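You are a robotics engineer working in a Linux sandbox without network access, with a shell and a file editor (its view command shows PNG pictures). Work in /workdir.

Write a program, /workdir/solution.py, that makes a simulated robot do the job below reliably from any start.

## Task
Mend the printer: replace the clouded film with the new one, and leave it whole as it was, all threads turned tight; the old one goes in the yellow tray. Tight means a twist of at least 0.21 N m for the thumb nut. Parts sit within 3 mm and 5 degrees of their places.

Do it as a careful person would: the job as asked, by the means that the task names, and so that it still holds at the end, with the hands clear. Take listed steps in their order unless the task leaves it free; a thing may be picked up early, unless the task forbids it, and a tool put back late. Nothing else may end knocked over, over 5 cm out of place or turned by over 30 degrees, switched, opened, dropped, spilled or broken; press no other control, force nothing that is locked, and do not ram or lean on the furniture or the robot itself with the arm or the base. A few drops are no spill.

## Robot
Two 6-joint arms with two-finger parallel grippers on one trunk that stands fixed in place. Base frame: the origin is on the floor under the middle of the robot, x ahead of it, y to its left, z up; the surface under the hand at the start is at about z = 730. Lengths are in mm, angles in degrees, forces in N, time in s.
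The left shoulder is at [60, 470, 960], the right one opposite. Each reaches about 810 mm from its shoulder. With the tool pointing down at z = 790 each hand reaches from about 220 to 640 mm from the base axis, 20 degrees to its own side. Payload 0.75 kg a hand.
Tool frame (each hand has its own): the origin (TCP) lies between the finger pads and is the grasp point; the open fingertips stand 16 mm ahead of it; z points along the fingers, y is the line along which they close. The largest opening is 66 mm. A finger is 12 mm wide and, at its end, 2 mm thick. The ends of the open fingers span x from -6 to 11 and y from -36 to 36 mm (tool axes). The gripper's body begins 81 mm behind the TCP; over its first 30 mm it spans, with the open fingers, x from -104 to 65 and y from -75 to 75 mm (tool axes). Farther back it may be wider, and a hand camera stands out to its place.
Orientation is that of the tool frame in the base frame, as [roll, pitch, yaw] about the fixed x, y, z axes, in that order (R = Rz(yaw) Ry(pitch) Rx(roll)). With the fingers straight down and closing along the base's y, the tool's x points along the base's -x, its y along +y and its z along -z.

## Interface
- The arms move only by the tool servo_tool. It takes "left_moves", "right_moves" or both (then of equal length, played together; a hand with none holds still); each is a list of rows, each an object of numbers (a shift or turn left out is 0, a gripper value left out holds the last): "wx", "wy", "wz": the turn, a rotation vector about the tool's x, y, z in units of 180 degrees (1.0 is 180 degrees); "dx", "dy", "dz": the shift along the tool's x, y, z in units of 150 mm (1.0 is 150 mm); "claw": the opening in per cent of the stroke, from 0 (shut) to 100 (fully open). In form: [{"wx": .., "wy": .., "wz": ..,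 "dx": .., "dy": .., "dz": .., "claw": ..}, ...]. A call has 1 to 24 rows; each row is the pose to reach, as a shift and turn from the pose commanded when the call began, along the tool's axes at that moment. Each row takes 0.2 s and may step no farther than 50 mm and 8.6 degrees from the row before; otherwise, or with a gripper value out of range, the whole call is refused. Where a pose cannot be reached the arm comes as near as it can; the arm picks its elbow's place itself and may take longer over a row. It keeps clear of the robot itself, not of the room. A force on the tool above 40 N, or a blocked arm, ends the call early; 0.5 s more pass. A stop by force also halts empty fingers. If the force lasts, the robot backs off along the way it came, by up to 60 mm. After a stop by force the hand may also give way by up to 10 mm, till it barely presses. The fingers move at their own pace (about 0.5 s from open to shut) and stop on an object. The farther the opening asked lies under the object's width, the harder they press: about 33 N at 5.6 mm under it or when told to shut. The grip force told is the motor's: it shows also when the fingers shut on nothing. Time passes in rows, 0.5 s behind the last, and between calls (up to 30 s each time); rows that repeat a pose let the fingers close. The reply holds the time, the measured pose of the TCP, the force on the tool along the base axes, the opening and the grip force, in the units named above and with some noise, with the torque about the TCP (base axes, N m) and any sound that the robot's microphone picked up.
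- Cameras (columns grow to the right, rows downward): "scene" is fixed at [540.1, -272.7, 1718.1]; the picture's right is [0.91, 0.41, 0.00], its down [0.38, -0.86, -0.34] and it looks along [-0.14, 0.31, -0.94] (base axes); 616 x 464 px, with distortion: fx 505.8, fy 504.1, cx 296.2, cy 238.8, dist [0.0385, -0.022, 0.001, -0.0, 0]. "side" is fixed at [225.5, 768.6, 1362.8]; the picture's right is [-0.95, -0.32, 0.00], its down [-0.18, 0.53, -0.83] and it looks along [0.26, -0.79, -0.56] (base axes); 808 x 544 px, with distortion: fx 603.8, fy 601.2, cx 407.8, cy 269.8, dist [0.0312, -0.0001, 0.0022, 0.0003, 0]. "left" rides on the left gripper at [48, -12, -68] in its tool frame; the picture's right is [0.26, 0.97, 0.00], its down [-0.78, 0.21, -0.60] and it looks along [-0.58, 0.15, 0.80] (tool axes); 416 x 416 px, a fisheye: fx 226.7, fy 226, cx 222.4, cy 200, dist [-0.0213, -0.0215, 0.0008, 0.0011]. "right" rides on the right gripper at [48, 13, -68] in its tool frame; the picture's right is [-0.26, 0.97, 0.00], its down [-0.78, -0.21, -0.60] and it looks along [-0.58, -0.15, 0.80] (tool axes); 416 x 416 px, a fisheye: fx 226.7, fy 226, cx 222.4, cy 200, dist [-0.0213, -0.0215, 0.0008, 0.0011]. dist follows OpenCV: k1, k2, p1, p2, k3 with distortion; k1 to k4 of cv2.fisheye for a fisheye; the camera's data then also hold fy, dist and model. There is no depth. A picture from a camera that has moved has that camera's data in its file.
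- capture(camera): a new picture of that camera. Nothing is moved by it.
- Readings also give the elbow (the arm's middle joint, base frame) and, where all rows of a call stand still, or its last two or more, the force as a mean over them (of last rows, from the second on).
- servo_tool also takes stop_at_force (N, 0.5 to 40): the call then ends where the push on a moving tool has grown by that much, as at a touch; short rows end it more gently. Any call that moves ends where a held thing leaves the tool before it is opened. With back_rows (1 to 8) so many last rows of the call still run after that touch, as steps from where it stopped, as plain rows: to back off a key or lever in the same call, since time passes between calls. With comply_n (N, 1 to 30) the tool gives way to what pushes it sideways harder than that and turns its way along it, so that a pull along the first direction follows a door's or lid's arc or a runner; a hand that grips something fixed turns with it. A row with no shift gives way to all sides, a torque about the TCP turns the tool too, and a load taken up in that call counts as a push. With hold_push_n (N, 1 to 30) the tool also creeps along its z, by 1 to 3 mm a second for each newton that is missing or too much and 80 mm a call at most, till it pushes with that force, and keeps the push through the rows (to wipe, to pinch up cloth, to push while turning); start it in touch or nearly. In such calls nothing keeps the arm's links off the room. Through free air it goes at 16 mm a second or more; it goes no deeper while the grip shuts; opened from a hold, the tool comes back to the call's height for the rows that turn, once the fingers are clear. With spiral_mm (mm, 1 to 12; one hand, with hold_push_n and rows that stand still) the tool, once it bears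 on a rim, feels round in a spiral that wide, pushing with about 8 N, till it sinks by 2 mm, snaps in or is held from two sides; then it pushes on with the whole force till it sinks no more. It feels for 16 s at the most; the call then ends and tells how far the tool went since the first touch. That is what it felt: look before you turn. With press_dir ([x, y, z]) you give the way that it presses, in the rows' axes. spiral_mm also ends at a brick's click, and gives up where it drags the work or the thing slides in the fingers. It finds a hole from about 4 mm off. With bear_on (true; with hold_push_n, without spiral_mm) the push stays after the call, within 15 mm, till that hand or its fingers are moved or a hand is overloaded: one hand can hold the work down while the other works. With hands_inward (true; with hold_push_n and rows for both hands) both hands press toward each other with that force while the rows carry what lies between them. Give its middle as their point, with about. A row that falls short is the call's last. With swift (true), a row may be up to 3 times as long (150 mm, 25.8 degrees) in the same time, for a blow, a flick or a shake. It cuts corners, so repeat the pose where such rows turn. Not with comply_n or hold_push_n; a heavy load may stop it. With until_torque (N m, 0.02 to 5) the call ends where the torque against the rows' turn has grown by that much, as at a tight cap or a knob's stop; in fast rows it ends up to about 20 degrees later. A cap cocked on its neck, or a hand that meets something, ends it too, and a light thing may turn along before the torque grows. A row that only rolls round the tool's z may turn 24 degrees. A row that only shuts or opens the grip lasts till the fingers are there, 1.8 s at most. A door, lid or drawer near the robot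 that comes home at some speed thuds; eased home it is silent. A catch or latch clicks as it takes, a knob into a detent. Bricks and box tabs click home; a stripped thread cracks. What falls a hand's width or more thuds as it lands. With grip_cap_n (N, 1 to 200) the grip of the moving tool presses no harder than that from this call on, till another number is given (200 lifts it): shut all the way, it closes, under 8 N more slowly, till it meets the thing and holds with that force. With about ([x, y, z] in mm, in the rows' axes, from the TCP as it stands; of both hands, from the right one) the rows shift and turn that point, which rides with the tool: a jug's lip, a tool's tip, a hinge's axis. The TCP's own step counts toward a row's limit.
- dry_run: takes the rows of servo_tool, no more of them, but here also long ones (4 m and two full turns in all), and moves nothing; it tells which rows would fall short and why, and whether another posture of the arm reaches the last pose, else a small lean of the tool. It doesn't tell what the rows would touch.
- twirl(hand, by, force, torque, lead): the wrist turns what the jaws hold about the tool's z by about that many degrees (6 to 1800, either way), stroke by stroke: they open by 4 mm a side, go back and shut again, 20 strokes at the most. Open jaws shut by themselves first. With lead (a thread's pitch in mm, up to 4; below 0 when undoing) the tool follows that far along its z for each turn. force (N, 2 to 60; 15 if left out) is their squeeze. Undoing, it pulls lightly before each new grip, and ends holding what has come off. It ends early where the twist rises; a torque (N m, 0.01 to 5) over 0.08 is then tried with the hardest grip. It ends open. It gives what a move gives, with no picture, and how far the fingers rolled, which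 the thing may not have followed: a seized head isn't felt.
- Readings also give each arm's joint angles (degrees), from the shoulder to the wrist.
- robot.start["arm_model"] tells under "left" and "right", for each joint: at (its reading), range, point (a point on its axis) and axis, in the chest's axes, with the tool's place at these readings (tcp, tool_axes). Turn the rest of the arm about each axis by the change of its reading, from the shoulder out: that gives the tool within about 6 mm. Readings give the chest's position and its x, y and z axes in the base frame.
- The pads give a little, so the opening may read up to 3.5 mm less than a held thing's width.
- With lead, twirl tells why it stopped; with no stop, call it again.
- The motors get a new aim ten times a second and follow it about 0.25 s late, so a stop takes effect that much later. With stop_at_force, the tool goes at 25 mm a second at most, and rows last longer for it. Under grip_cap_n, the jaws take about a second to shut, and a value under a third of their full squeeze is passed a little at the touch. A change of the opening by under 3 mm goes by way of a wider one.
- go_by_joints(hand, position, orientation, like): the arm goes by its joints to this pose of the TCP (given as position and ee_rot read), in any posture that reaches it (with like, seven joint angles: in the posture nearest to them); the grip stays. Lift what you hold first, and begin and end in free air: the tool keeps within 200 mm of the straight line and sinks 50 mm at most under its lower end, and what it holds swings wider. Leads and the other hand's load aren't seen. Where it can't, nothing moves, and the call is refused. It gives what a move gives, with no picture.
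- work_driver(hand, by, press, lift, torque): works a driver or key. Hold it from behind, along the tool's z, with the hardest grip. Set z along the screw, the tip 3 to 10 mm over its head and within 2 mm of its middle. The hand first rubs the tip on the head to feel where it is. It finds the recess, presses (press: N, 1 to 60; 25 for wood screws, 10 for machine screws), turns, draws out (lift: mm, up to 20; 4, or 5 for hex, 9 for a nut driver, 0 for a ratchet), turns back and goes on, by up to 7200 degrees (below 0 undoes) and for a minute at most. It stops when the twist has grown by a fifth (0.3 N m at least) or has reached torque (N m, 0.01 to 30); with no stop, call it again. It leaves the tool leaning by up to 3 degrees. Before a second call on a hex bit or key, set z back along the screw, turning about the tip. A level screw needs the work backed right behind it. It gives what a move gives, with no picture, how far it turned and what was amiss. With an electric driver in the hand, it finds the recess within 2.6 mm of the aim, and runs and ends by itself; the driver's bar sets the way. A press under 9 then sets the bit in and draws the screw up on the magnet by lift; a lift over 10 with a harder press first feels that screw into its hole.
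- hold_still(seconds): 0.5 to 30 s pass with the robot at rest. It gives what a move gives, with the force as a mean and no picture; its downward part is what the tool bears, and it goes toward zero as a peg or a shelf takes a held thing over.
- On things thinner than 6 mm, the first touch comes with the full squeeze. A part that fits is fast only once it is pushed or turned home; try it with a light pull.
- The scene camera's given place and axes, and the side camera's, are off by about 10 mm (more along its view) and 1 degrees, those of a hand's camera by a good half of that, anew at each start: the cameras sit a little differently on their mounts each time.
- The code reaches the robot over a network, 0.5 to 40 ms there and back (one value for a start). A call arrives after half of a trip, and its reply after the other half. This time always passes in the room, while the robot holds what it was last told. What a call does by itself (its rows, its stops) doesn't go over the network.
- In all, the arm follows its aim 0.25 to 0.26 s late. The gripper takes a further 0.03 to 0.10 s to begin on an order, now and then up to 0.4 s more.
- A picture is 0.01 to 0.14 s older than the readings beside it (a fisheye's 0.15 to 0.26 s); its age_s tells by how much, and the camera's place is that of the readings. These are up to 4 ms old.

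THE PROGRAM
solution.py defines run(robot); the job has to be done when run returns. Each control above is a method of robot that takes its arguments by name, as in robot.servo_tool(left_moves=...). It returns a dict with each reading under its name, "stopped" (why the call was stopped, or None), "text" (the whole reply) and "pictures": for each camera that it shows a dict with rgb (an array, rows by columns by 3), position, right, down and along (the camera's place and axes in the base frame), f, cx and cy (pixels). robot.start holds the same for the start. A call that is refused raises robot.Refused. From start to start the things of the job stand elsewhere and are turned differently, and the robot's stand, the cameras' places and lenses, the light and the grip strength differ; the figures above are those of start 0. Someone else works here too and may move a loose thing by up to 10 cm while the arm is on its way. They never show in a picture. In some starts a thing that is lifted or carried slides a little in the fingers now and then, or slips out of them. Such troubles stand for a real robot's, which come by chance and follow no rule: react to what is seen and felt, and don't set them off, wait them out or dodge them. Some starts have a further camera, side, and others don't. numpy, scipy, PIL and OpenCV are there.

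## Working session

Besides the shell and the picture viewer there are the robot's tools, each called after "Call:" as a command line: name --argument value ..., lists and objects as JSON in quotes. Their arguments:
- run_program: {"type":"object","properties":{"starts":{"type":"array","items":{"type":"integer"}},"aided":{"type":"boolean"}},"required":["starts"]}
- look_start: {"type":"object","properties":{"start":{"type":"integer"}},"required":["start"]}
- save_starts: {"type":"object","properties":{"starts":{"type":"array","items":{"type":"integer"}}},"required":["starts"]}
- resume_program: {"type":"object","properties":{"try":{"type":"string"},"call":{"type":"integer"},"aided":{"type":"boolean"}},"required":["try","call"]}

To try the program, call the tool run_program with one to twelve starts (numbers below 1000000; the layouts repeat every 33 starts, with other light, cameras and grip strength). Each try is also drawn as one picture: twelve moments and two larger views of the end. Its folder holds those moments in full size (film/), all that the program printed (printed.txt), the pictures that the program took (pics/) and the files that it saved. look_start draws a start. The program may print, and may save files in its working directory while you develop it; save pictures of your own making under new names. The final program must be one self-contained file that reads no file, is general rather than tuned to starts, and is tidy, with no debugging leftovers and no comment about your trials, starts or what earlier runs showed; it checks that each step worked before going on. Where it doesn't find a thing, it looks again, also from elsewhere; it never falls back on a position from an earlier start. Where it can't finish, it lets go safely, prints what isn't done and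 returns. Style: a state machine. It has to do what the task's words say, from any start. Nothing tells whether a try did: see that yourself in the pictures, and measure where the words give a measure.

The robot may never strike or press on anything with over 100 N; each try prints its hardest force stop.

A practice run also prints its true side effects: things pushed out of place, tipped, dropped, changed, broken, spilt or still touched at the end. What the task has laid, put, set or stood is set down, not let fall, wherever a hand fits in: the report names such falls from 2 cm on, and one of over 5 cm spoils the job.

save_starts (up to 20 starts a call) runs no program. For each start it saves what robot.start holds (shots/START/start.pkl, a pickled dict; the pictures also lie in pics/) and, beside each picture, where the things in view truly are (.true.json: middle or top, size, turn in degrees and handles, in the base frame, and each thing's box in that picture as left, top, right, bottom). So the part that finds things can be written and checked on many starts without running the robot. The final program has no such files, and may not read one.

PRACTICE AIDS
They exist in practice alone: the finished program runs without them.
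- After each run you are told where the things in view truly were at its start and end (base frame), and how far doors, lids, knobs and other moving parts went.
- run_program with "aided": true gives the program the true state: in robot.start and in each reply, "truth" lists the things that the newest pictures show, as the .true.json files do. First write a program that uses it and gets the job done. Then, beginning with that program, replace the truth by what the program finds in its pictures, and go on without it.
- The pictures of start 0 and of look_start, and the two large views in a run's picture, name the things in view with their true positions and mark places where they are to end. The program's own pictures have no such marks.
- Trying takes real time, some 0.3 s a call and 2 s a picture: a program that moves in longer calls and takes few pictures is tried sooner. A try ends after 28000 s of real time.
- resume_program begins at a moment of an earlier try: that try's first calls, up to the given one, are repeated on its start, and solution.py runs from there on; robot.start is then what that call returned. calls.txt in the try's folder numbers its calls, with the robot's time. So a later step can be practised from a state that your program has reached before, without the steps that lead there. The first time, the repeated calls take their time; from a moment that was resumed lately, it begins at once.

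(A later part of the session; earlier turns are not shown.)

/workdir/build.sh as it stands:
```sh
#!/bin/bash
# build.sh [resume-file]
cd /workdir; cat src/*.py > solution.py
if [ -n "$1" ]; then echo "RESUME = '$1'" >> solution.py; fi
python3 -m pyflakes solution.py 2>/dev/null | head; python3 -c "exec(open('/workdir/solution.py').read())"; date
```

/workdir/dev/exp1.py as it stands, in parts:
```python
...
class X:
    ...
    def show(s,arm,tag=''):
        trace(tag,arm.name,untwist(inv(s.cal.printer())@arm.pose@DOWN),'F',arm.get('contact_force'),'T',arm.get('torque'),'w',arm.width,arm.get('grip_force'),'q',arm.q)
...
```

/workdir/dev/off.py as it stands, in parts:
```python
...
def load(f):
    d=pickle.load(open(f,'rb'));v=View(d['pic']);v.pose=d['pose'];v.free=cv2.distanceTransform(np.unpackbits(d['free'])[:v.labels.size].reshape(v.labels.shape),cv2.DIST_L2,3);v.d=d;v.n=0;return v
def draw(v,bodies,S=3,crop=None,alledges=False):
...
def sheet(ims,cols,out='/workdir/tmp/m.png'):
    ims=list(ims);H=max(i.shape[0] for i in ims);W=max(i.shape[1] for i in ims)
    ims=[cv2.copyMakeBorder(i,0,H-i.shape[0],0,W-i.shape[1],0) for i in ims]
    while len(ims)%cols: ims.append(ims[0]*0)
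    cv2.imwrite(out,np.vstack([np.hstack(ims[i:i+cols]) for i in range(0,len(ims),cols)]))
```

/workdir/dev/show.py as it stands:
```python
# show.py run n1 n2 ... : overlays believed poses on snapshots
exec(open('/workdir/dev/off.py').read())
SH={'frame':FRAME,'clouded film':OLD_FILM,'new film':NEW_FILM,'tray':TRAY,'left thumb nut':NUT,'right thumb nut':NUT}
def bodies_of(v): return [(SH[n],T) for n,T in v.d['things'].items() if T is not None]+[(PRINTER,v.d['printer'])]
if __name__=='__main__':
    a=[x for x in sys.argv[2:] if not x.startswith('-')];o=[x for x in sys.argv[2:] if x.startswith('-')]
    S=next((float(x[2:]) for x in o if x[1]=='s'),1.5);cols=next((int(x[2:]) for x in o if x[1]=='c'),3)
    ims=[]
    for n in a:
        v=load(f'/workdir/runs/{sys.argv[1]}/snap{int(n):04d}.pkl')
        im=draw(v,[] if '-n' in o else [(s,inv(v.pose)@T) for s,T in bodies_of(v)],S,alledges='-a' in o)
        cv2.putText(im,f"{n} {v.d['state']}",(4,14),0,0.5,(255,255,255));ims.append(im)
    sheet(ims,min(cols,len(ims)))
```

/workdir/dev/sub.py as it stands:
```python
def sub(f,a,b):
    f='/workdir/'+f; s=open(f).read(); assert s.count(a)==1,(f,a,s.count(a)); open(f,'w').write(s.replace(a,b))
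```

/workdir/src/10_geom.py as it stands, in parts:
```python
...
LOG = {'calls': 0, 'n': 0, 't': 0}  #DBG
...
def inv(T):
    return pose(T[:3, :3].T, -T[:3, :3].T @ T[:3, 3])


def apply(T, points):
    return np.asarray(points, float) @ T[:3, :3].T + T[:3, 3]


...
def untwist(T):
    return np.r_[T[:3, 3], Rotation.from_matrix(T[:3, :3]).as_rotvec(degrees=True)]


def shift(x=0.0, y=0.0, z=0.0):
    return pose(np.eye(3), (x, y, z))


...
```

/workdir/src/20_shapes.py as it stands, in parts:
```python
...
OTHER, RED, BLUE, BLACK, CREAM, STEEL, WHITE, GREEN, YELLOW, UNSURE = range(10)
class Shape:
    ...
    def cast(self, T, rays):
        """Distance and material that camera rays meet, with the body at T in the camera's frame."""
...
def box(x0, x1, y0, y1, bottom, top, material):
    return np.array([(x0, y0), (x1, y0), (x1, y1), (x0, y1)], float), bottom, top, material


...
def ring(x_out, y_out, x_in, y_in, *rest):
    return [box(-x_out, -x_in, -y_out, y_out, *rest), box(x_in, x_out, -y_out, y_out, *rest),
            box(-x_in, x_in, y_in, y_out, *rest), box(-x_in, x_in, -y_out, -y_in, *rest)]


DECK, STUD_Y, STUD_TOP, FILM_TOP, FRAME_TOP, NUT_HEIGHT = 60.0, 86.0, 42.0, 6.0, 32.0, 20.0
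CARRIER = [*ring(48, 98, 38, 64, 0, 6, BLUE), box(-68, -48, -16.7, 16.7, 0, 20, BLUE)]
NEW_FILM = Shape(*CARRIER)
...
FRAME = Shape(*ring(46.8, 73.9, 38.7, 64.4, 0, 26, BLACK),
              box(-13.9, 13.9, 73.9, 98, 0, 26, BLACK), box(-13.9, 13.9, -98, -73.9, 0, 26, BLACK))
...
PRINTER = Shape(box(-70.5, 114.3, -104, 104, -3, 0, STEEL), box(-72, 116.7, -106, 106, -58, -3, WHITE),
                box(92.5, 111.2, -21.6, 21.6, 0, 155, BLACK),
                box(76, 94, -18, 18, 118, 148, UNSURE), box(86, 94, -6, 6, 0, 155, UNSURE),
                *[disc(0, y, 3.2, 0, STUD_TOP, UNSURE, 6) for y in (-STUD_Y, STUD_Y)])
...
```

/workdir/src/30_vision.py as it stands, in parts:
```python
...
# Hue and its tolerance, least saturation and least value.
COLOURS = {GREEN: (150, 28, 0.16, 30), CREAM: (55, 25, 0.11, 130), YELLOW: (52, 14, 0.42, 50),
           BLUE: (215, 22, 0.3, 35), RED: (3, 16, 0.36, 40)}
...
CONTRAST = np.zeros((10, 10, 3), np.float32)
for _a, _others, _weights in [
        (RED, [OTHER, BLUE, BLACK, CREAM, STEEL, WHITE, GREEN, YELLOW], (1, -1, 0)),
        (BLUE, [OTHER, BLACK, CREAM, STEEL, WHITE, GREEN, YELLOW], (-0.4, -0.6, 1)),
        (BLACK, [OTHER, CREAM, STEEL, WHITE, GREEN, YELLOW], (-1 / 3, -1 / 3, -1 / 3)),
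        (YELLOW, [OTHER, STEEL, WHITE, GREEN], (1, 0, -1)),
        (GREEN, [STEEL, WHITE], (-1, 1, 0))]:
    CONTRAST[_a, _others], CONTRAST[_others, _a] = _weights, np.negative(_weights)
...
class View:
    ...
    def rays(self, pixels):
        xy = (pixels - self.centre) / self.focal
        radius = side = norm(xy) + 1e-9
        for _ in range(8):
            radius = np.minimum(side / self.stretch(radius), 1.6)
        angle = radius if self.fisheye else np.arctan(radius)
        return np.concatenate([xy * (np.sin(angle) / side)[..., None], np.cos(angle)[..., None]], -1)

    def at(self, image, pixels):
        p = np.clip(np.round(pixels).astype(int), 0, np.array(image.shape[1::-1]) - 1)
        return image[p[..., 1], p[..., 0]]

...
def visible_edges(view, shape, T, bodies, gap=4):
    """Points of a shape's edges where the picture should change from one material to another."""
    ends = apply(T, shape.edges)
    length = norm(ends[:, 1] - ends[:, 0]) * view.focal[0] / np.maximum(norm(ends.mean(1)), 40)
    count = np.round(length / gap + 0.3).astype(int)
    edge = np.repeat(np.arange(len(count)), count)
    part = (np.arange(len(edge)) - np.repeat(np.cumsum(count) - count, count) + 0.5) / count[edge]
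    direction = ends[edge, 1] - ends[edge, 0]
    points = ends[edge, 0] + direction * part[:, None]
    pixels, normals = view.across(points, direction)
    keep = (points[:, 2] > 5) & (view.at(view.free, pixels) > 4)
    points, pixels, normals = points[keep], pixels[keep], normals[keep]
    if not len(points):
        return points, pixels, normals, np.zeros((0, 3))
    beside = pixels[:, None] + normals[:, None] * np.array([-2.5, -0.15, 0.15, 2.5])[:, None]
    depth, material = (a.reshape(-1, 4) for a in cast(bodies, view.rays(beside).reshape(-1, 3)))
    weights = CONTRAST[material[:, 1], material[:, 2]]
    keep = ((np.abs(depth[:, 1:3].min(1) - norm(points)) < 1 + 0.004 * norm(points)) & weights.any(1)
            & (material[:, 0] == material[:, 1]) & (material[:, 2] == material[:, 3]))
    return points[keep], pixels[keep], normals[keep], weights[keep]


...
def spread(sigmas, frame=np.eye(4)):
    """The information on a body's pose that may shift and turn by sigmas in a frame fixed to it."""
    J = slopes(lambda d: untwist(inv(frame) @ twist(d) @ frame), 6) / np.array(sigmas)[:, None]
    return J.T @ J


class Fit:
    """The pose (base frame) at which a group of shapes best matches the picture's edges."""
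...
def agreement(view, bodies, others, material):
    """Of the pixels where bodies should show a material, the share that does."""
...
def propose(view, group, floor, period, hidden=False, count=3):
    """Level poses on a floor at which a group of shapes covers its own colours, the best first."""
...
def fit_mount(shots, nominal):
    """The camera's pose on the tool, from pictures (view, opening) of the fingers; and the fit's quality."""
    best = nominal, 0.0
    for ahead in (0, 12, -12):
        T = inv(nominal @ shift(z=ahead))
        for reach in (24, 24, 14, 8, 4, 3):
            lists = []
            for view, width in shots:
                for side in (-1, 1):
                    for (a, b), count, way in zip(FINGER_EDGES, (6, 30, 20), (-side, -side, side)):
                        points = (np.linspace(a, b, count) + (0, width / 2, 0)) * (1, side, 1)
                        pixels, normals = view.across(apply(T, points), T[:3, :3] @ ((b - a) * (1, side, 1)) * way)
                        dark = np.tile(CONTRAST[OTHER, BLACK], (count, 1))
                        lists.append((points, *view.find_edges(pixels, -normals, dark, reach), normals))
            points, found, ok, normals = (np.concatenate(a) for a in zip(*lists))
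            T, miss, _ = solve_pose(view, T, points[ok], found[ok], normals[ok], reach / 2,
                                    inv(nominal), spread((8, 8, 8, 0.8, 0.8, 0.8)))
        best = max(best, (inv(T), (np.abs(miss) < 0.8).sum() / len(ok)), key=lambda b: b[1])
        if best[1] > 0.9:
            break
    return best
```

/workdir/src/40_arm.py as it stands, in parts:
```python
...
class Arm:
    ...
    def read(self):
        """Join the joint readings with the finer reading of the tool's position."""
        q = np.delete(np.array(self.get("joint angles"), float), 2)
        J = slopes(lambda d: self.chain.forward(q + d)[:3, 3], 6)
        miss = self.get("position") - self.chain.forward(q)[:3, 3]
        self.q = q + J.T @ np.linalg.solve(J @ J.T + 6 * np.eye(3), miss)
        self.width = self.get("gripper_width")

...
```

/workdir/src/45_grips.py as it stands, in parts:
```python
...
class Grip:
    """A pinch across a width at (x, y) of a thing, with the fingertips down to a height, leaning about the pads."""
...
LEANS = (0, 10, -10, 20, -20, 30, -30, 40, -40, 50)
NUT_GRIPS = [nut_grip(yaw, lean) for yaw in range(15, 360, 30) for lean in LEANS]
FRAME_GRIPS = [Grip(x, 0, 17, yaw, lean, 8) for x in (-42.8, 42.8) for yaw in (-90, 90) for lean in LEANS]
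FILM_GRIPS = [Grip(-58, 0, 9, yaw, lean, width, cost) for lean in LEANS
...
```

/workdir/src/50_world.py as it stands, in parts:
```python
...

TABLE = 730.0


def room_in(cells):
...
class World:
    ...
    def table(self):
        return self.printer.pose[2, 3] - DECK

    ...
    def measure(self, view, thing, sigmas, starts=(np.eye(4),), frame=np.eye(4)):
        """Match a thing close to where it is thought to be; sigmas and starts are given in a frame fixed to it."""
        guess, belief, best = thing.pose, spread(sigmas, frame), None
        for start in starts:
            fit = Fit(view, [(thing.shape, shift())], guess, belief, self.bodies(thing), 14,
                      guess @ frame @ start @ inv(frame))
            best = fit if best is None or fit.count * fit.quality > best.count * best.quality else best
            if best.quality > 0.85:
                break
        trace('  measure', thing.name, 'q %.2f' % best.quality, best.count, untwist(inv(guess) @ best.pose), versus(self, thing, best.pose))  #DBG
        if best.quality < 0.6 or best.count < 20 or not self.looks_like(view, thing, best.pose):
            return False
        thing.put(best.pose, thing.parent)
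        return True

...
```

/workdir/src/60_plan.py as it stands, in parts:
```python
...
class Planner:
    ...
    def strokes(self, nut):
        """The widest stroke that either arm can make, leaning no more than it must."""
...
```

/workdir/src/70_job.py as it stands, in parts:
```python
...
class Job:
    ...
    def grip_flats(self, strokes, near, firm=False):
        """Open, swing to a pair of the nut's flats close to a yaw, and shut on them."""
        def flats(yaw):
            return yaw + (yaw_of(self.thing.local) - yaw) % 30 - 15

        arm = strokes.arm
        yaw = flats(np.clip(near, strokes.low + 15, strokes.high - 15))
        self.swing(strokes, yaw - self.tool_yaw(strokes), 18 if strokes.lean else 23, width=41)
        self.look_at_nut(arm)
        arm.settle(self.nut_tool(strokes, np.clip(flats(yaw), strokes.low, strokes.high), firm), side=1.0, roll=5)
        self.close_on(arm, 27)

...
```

View /workdir/tmp/m.png

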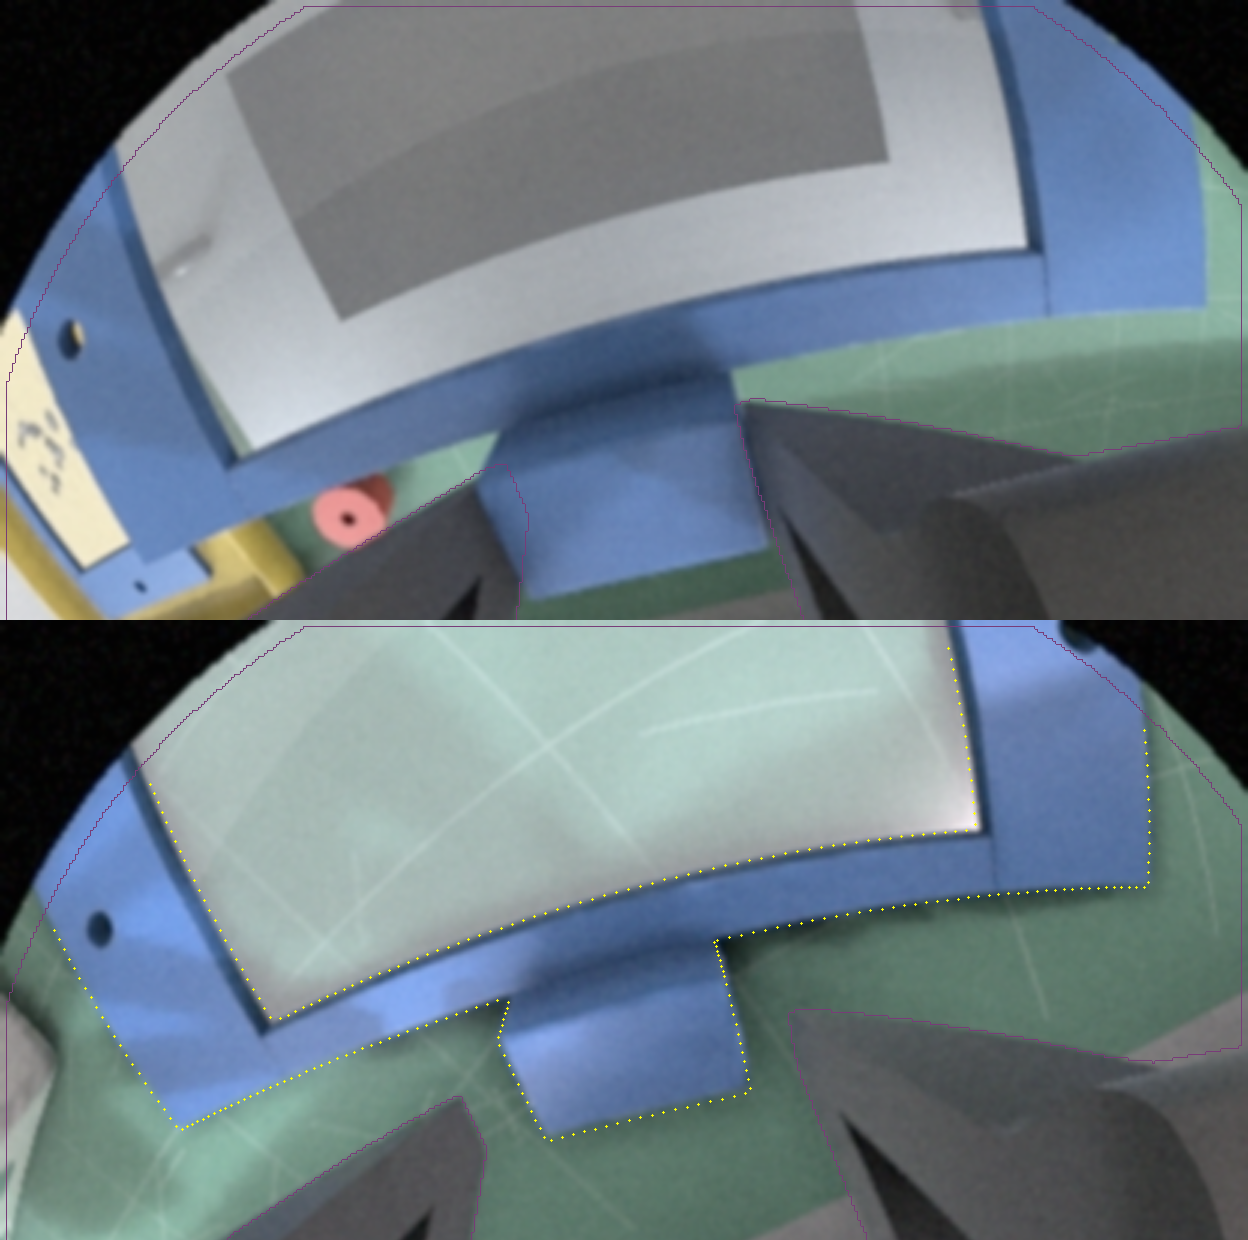

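```bash
cd /workdir && export OMP_NUM_THREADS=1 OPENBLAS_NUM_THREADS=1 && python3 - <<'E'
exec(open('dev/sub.py').read())
sub('src/20_shapes.py','CARRIER = [*ring(48, 98, 38, 64, 0, 6, BLUE), box(','CARRIER = [*ring(48, 98, 38, 64, 1.8, 6, BLUE), *ring(48, 98, 44, 72, 0, 1.8, BLUE), box(')
sub('src/20_shapes.py','''                box(92.5, 111.2''','''                box(-35, 35, -61.5, 61.5, -1, 0.2, BLACK), box(92.5, 111.2''')
sub('src/30_vision.py','''        (BLACK, [OTHER, CREAM, STEEL, WHITE, GREEN, YELLOW], (-1 / 3, -1 / 3, -1 / 3)),
        (YELLOW, [OTHER, STEEL, WHITE, GREEN], (1, 0, -1)),
        (GREEN, [STEEL, WHITE], (-1, 1, 0))]:''','''        (BLACK, [CREAM, STEEL, WHITE, YELLOW], (-1 / 3, -1 / 3, -1 / 3)),
        (BLACK, [OTHER], (0.8, -1.5, 0)),
        (YELLOW, [OTHER, STEEL, WHITE], (1, 0, -1))]:''')
sub('src/30_vision.py','STEEL, WHITE, GREEN, YELLOW], (1, -1, 0)','STEEL, WHITE, YELLOW], (1, -1, 0)')
sub('src/30_vision.py','STEEL, WHITE, GREEN, YELLOW], (-0.4','STEEL, WHITE, YELLOW], (-0.4')
sub('src/30_vision.py','CONTRAST[OTHER, BLACK]','CONTRAST[WHITE, BLACK]')
sub('src/70_job.py','18 if strokes.lean else 23, width=41)','18 if strokes.lean else 23, width=41, rest=2)')
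E
cat > dev/refit.py <<'E'
# refit.py run:n:thing ... : refit a thing in snapshots and draw
exec(open('/workdir/dev/show.py').read().split("if __name__")[0])
ims=[]
for a in sys.argv[1:]:
    r,n,name=a.split(':');v=load(f'/workdir/runs/{r}/snap{int(n):04d}.pkl')
    sh,T=(PRINTER,v.d['printer']) if name=='printer' else next((SH[k],T) for k,T in v.d['things'].items() if k.startswith(name))
    o=[b for b in bodies_of(v) if b[1] is not T]
    f=Fit(v,[(sh,shift())],T,spread((8,8,2,1,1,10)),o,14);print(a,round(f.quality,2),f.count,untwist(inv(T)@f.pose))
    ims.append(draw(v,[(s,inv(v.pose)@P) for s,P in [(sh,f.pose)]+o],1.5)[:440])
sheet(ims,3)
E
python3 dev/refit.py 016_start0:150:frame 016_start5:153:frame 016_start5:145:frame 016_start5:183:new 016_start5:185:new 016_start5:191:printer
```

```text
016_start0:150:frame 0.56 120 [-0.78 -1.84  0.46  1.34 -1.38  0.52]
016_start5:153:frame 0.67 158 [ 2.68  1.01 -2.71 -0.05 -0.36  0.87]
016_start5:145:frame 0.88 158 [-0.09  0.16 -0.06 -0.17  0.15 -0.03]
016_start5:183:new 0.91 221 [ 2.33 -0.02  0.69  0.27 -0.04  0.08]
016_start5:185:new 0.77 222 [ 0.35 -0.31  0.01  0.02 -0.26 -0.02]
016_start5:191:printer 1.0 96 [-1.06 -0.83  1.13  0.92 -0.22 -0.07]
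```

View /workdir/tmp/m.png

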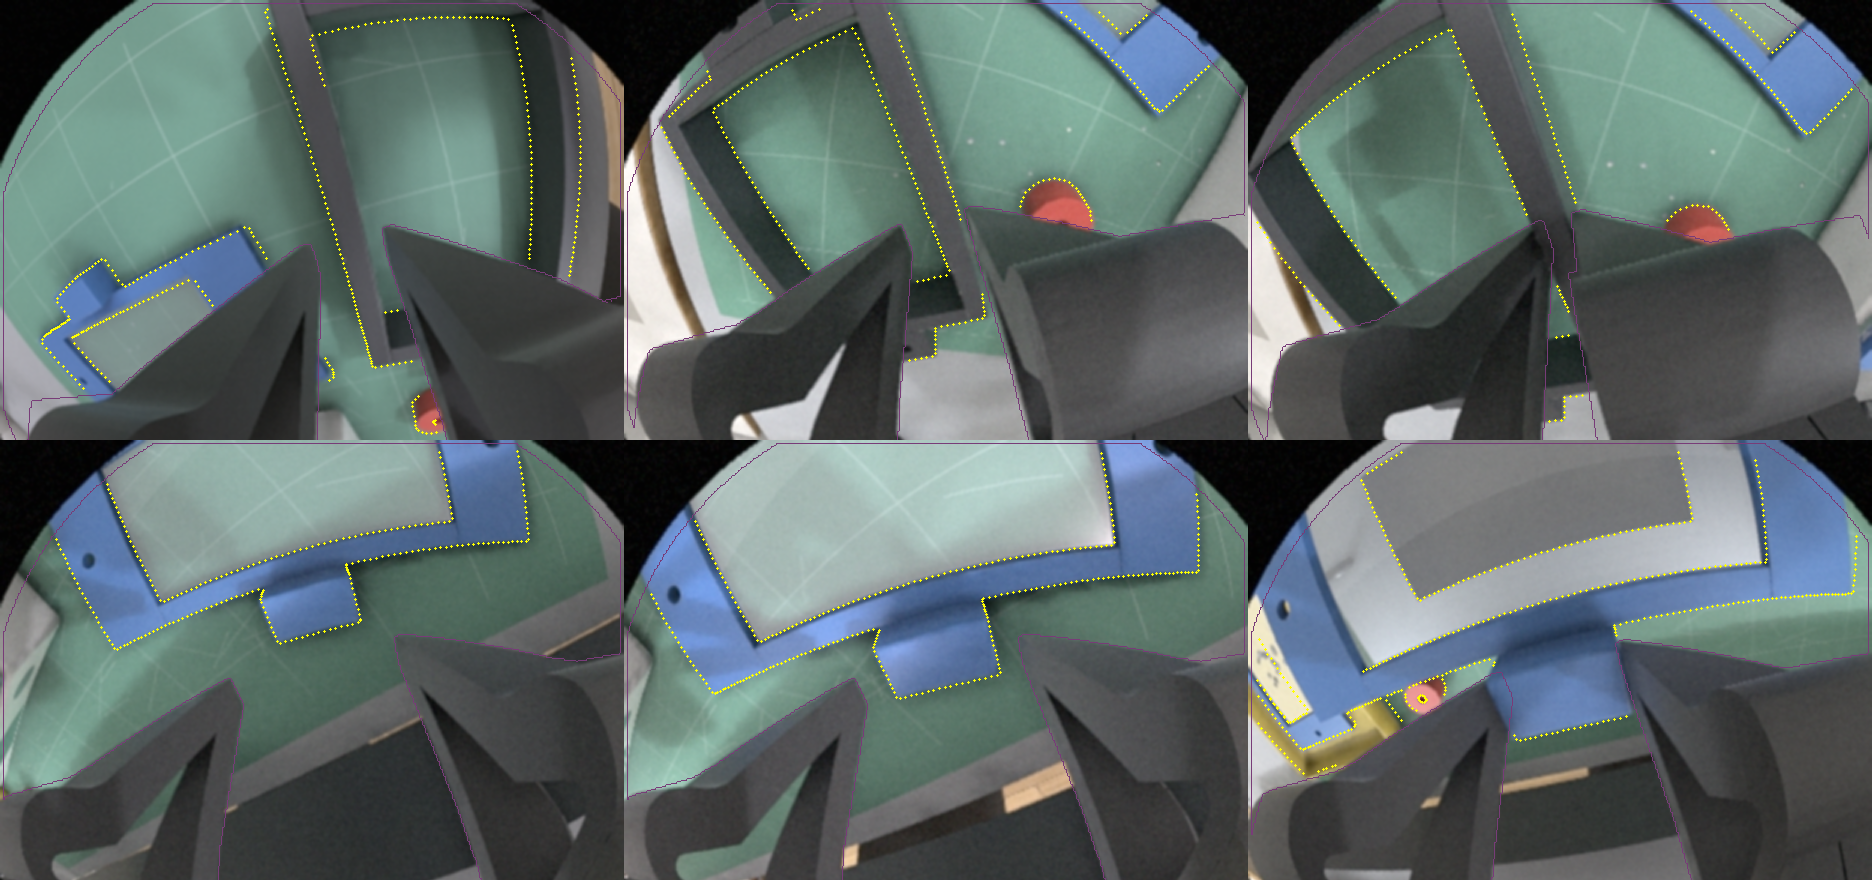

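```bash
cd /workdir && export OMP_NUM_THREADS=1 OPENBLAS_NUM_THREADS=1 && python3 - <<'E'
exec(open('dev/sub.py').read())
sub('src/30_vision.py','''    beside = pixels[:, None] + normals[:, None] * np.array([-2.5, -0.15, 0.15, 2.5])[:, None]
    depth, material = (a.reshape(-1, 4) for a in cast(bodies, view.rays(beside).reshape(-1, 3)))
    weights = CONTRAST[material[:, 1], material[:, 2]]
''','''    beside = view.rays(pixels[:, None] + normals[:, None] * np.array([-2.5, -0.15, 0.15, 2.5])[:, None])
    depth, material = (a.reshape(-1, 4) for a in cast(bodies, beside.reshape(-1, 3)))
    weights = CONTRAST[material[:, 1], material[:, 2]]
    # A black wall is darker than its top, and its foot is lost in the shadow on the table.
    top = np.abs((beside * np.minimum(depth, 1e4)[..., None] - points[:, None]) @ T[:3, 2]) < 0.01
    weights += ((material == BLACK).all(1) * (top @ (1, 0, 0, -1)) / 3)[:, None]
    weights[(material == BLACK).any(1) & (apply(view.pose, points)[:, 2] < TABLE + 8)] = 0
''')
sub('src/50_world.py','TABLE = 730.0\n\n','')
sub('src/20_shapes.py','DECK, STUD_Y, STUD_TOP, FILM_TOP, FRAME_TOP, NUT_HEIGHT = 60.0, 86.0, 42.0, 6.0, 32.0, 20.0','TABLE, DECK, STUD_Y, STUD_TOP, FILM_TOP, FRAME_TOP = 730.0, 60.0, 86.0, 42.0, 6.0, 32.0')
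E
python3 dev/refit.py 016_start0:150:frame 016_start5:153:frame 016_start5:145:frame 016_start5:143:frame 016_start5:134:frame 016_start5:185:new
```

```text
016_start0:150:frame 0.49 112 [-1.05  1.22  1.72  0.56 -0.98  0.95]
016_start5:153:frame 0.62 180 [ 1.67  0.96 -2.1  -0.58 -1.25  0.12]
016_start5:145:frame 0.72 205 [-0.08 -0.46 -0.28  0.28  0.14  0.15]
016_start5:143:frame 0.75 208 [-0.28  1.    0.75  0.42  0.34  0.11]
016_start5:134:frame 0.72 242 [ 0.19 -0.28 -0.69  0.75  0.16  0.18]
016_start5:185:new 0.77 222 [ 0.35 -0.31  0.01  0.02 -0.26 -0.02]
```

View /workdir/tmp/m.png

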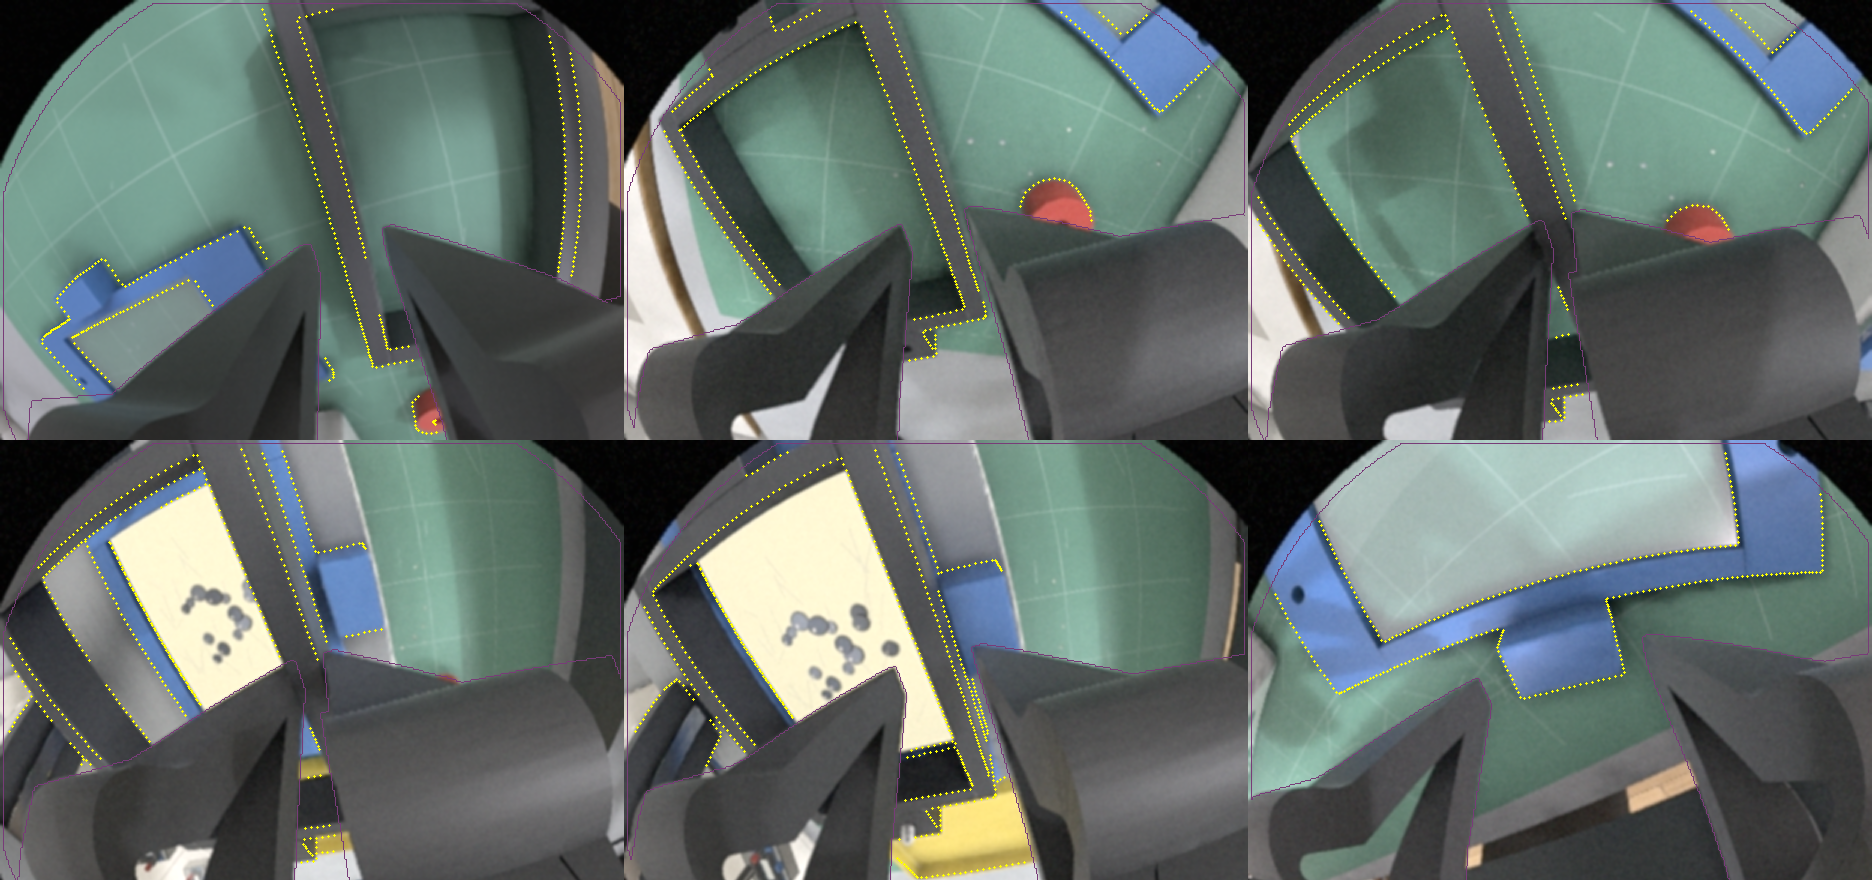

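```bash
cd /workdir && export OMP_NUM_THREADS=1 OPENBLAS_NUM_THREADS=1 && python3 - <<'E'
s=open('src/30_vision.py').read()
a=s.index('    # A black wall is darker');b=s.index('    keep = ((np.abs(depth')
open('src/30_vision.py','w').write(s[:a]+s[b:])
E
cat > tmp/t6.py <<'E'
exec(open('/workdir/dev/show.py').read().split("if __name__")[0])
for a in sys.argv[1:]:
    r,n,name=a.split(':');v=load(f'/workdir/runs/{r}/snap{int(n):04d}.pkl')
    sh,T=next((SH[k],T) for k,T in v.d['things'].items() if k.startswith(name))
    o=[b for b in bodies_of(v) if b[1] is not T];out=[]
    for d in (0,-20,20,-50,50):
        f=Fit(v,[(sh,shift())],T@shift(0,d),spread((8,8,2,1,1,10)),o,14);out.append((round(f.quality,2),round(agreement(v,[(sh,f.pose)],o,sh.materials[0]),2),round((inv(T)@f.pose)[1,3])))
    px=v.pixels[::3,::3].reshape(-1,2);m=(cast([(sh,inv(v.pose)@T)],v.rays(px))[1]==BLACK)&(v.at(v.free,px)>0)
    t0=time.time();pr=[(untwist(inv(T)@P)[[0,1,5]].round(),round(float(LOG['score']),2)) for P in propose(v,[(sh,shift())],T[2,3],180 if sh is FRAME else 360,count=2)]
    print(a,np.array(out).ravel(),np.percentile(v.at(v.image.max(2),px[m]),[10,50,90]) if m.any() else '',pr,round(time.time()-t0,1))
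E
python3 tmp/t6.py 016_start0:150:frame 016_start0:142:frame 016_start5:153:frame 016_start5:145:frame 016_start5:143:frame 016_start5:183:new 016_start5:185:new 016_start5:180:clou
```

```text
016_start0:150:frame [  0.56   0.82  -2.     0.44   0.66 -14.     0.5    0.87  13.     0.21   0.41 -47.     0.41   0.72  47.  ] [24.47 52.02 68.11] [(array([-4., -0.,  0.]), 0.26), (array([-3., 27.,  0.]), 0.2)] 0.2
016_start0:142:frame [  1.     0.77   0.     0.69   0.52 -19.     0.94   0.77  20.     0.33   0.31 -41.     0.69   0.66  47.  ] [27.6  37.96 62.15] [] 0.2
016_start5:153:frame [  0.67   0.77   1.     0.56   0.71 -16.     0.44   0.53  21.     0.6    0.61 -39.     0.35   0.33  46.  ] [31.1  60.68 73.12] [(array([  -0.,   -0., -180.]), 0.28)] 0.2
016_start5:145:frame [  0.88   0.72   0.     0.78   0.72 -12.     0.65   0.59  12.     0.81   0.69 -50.     0.19   0.22  53.  ] [29.95 54.46 74.44] [(array([  -2.,    1., -173.]), 0.22), (array([  26.,   34., -161.]), 0.2)] 0.2
016_start5:143:frame [  0.94   0.88   1.     0.78   0.85 -11.     0.36   0.65  20.     0.84   0.83 -46.     0.16   0.36  45.  ] [32.88 56.98 79.52] [(array([-2.,  3.,  6.]), 0.23), (array([ 31., -18., 102.]), 0.23)] 0.2
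016_start5:183:new [  0.91   1.     0.     0.48   0.75 -13.     0.45   0.69  19.     0.29   0.29 -50.     0.3    0.33  50.  ]  [(array([2., 1., 2.]), 0.45), (array([   2.,    1., -178.]), 0.41)] 0.3
016_start5:185:new [  0.77   0.99   0.     0.45   0.77 -13.     0.42   0.8   12.     0.35   0.33 -49.     0.33   0.34  50.  ]  [(array([-1.,  1.,  2.]), 0.41), (array([  -1.,    1., -178.]), 0.37)] 0.3
016_start5:180:clou [  0.99   0.93   0.     0.68   0.73 -15.     0.61   0.64  27.     0.42   0.35 -47.     0.57   0.52  55.  ]  [(array([-0., -1.,  1.]), 0.66), (array([  -0.,   -1., -179.]), 0.62)] 0.7
```

```bash
cd /workdir && export OMP_NUM_THREADS=1 OPENBLAS_NUM_THREADS=1 && python3 - <<'E'
exec(open('dev/sub.py').read())
sub('src/45_grips.py','''FRAME_GRIPS = [Grip(x, 0, 17, yaw, lean, 8) for x in (-42.8, 42.8) for yaw in (-90, 90) for lean in LEANS]''',
'''# The frame is taken off its middle, toward the camera, which then sees one of its ends.
FRAME_GRIPS = [Grip(x, y, height, yaw, lean, 8, cost) for x in (-42.8, 42.8) for y, yaw in ((30, -90), (-30, 90))
               for height, cost in ((11, 0), (17, 1)) for lean in LEANS]''')
sub('src/30_vision.py','GREEN: (150, 28, 0.16, 30)','GREEN: (150, 28, 0.16, 48)')
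sub('src/50_world.py','best.quality < 0.6 or','best.quality < 0.5 or')
E
./build.sh 016_start5/job0180.pkl
```

```text
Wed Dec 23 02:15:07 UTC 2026
```

Call:
resume_program --try "runs/016_start5" --call 180 --aided true

```text
start 5: the program ran to its end; ended at 317 s after 30 calls; force stops 0; side effects: vat film is still touched; picture: runs/017_start5/film.png
truly, at the start (base frame, mm): new film middle [277.0, -194.0, 740.0], turned -110.0 degrees; vat frame middle [383.0, 25.0, 809.0], turned -90.0 degrees; thumb nut middle [383.0, 111.0, 832.0], turned -90.0 degrees; thumb nut middle [383.0, -61.0, 832.0], turned -90.0 degrees; clouded film middle [373.0, 25.0, 800.0], turned -90.0 degrees; yellow tray top [355.0, 275.0, 734.0], turned -90.0 degrees; small printer middle [405.0, 25.0, 837.0], turned -90.0 degrees; yellow tray middle [355.0, 275.0, 742.0], turned -90.0 degrees; vat film leaflet middle [660.0, 206.0, 863.0], turned -101.0 degrees
truly, at the end (base frame, mm): new film middle [373.0, 26.0, 800.0], turned -90.0 degrees; vat frame middle [437.0, -239.0, 743.0], turned -150.0 degrees; thumb nut middle [271.0, 146.0, 740.0], turned 72.0 degrees; thumb nut middle [423.0, -148.0, 740.0], turned -7.0 degrees; clouded film middle [360.0, 277.0, 744.0], turned -1.0 degrees; yellow tray top [355.0, 275.0, 734.0], turned -90.0 degrees; small printer middle [405.0, 25.0, 837.0], turned -90.0 degrees; yellow tray middle [355.0, 275.0, 742.0], turned -90.0 degrees; magnet tin middle [405.0, 560.0, 738.0], turned -98.0 degrees; printed van middle [285.0, 565.0, 739.0], turned 10.0 degrees; vat film leaflet middle [660.0, 206.0, 863.0], turned -101.0 degrees; brown parts box right back ear middle [417.0, 666.0, 731.0], turned to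 0.0 degrees (shut 90.0, open 0.0); brown parts box right side middle [333.0, 666.0, 731.0], turned to 0.0 degrees (shut 90.0, open 0.0); brown parts box right lid wing middle [499.0, 677.0, 731.0], turned to 0.0 degrees (shut 90.0, open 0.0); brown parts box right front ear middle [246.0, 666.0, 731.0], turned to -0.0 degrees (shut 90.0, open 0.0); brown parts box back wall middle [417.0, 770.0, 731.0], turned to -0.0 degrees (shut 90.0, open 0.0)
truly, parts that move: brown parts box right back ear turns from 90 (shut) to 0 (open) degrees: 0 at the start, 0 to 0 on the way, 0 at the end; brown parts box right side turns from 90 (shut) to 0 (open) degrees: 0 at the start, 0 to 0 on the way, 0 at the end; brown parts box right lid wing turns from 90 (shut) to 0 (open) degrees: 0 at the start, 0 to 0 on the way, 0 at the end; brown parts box right front ear turns from 90 (shut) to 0 (open) degrees: -0 at the start, -0 to -0 on the way, -0 at the end; brown parts box back wall turns from 90 (shut) to 0 (open) degrees: -0 at the start, -0 to -0 on the way, -0 at the end
TROUBLE mount new film the printer is not where it was
```

```bash
cd /workdir && export OMP_NUM_THREADS=1 OPENBLAS_NUM_THREADS=1; sed -n '/STATE mount/,$p' runs/017_start5/log.txt | grep -v "route\|_step"| cut -c1-130;  python3 dev/show.py 017_start5 $(ls runs/017_start5 | grep snap | tail -3 | tr -dc '0-9\n') -s1.2
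```

```text
[189 295s] STATE mount new film cpu 2
[191 300s]   look right q 0.97 93 [-1.19 -0.35  0.99  0.18  0.    0.18]
[191 300s]   measure new film q 0.98 256 [-1.7   0.05 -6.2  -0.29  5.45  0.  ] err [ 0.6  0.6 -3.1] -0 tilt 5
[192 301s]    settled 1 [ 0.06  0.36 -0.84 -0.18  0.11 -0.07]
[193 301s]   look right q 0.64 65 [-0.18 -0.7   0.17 -0.06 -0.06  0.3 ]
[193 301s]   measure new film q 0.85 181 [-0.03  0.12 -0.   -0.31 -0.11  0.09] err [ 0.7  1.3 -2.2] -0 tilt 0
[193 301s]   offsets [-0.18  1.09  5.99 -0.1   1.08  4.79]
[196 307s]    settled 3 [-0.18  0.08 -0.03 -0.1   0.06 -0.04]
[197 307s]   look right q 0.96 99 [-0.26  0.43  1.19  0.3  -0.14 -0.02]
[197 307s]   measure new film q 0.93 240 [ 0.02 -0.22 -0.19  0.47  0.27 -0.19] err [ 0.8  0.4 -3.7] -1 tilt 0
[197 307s]   offsets [-0.43 -0.81  1.71  0.31 -0.81  2.38]
[199 308s]    settled 2 [ 0.2   0.08 -0.58  0.38  0.31 -0.04]
[200 308s]   look right q 0.99 103 [-0.47 -0.39  0.54  0.21 -0.04 -0.03]
[200 308s]   measure new film q 0.94 232 [ 0.03  0.09  0.34 -0.02 -0.43  0.03] err [ 0.2  0.5 -3. ] -0 tilt 0
[200 308s]   offsets [0.46 0.48 2.26 0.46 0.47 3.48]
[201 310s]    slide -4.0 lag -1.9 [ 0.2  -0.03] [0.2, -0.3, 5.0]
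[202 311s]    slide -7.9 lag -0.4 [0.19 0.38] [13.8, 24.6, -2.4]
[203 311s]    slide -11.9 lag -1.0 [ 0.22 -0.38] [1.6, 0.8, 4.7]
[204 311s]   look right q 0.95 105 [ 0.11  0.16  0.46  0.28 -0.08  0.02]
[204 311s]   measure new film q 0.94 245 [-0.02  0.21 -0.15 -0.55  0.14  0.22] err [ 0.2  0.3 -3. ] -0 tilt 0
[204 311s]   offsets [  0.75   0.19  -9.94  -0.02   0.19 -10.27]
[205 313s]    slide -7.2 lag -2.2 [0.54 0.09] [2.3, 3.1, 4.9]
[206 314s]    slide -14.4 lag -2.9 [ 0.18 -0.42] [-3.4, -5.4, 3.6]
[207 315s]    slide -21.5 lag -2.2 [ 0.13 -0.3 ] [2.8, 3.2, 4.3]
[208 316s]    slide -28.7 lag -1.9 [0.43 0.54] [-11.2, -20.8, 2.5]
[209 317s]    slide -35.9 lag 2.3 [ 0.24 -0.02] [-11.2, -19.1, 6.7]
[210 317s]   look right q 0.27 34 [-0.28  0.8  -0.05  0.03 -0.06  0.03]
[210 317s]   look right q 0.11 11 [ 5.42  5.09 -0.44 -0.12  0.01  3.06]
[210 317s]   look right q 0.00 0 [ 0.  0.  0. -0.  0. -0.]
[210 317s]   look right q 0.21 26 [-0.62 12.4  -0.41 -0.08 -0.03 -0.37]
[210 317s]   look right q 0.21 23 [ 0.2  -6.37 -0.29 -0.06 -0.01  0.08]
[210 317s] TROUBLE the printer is not where it was
```

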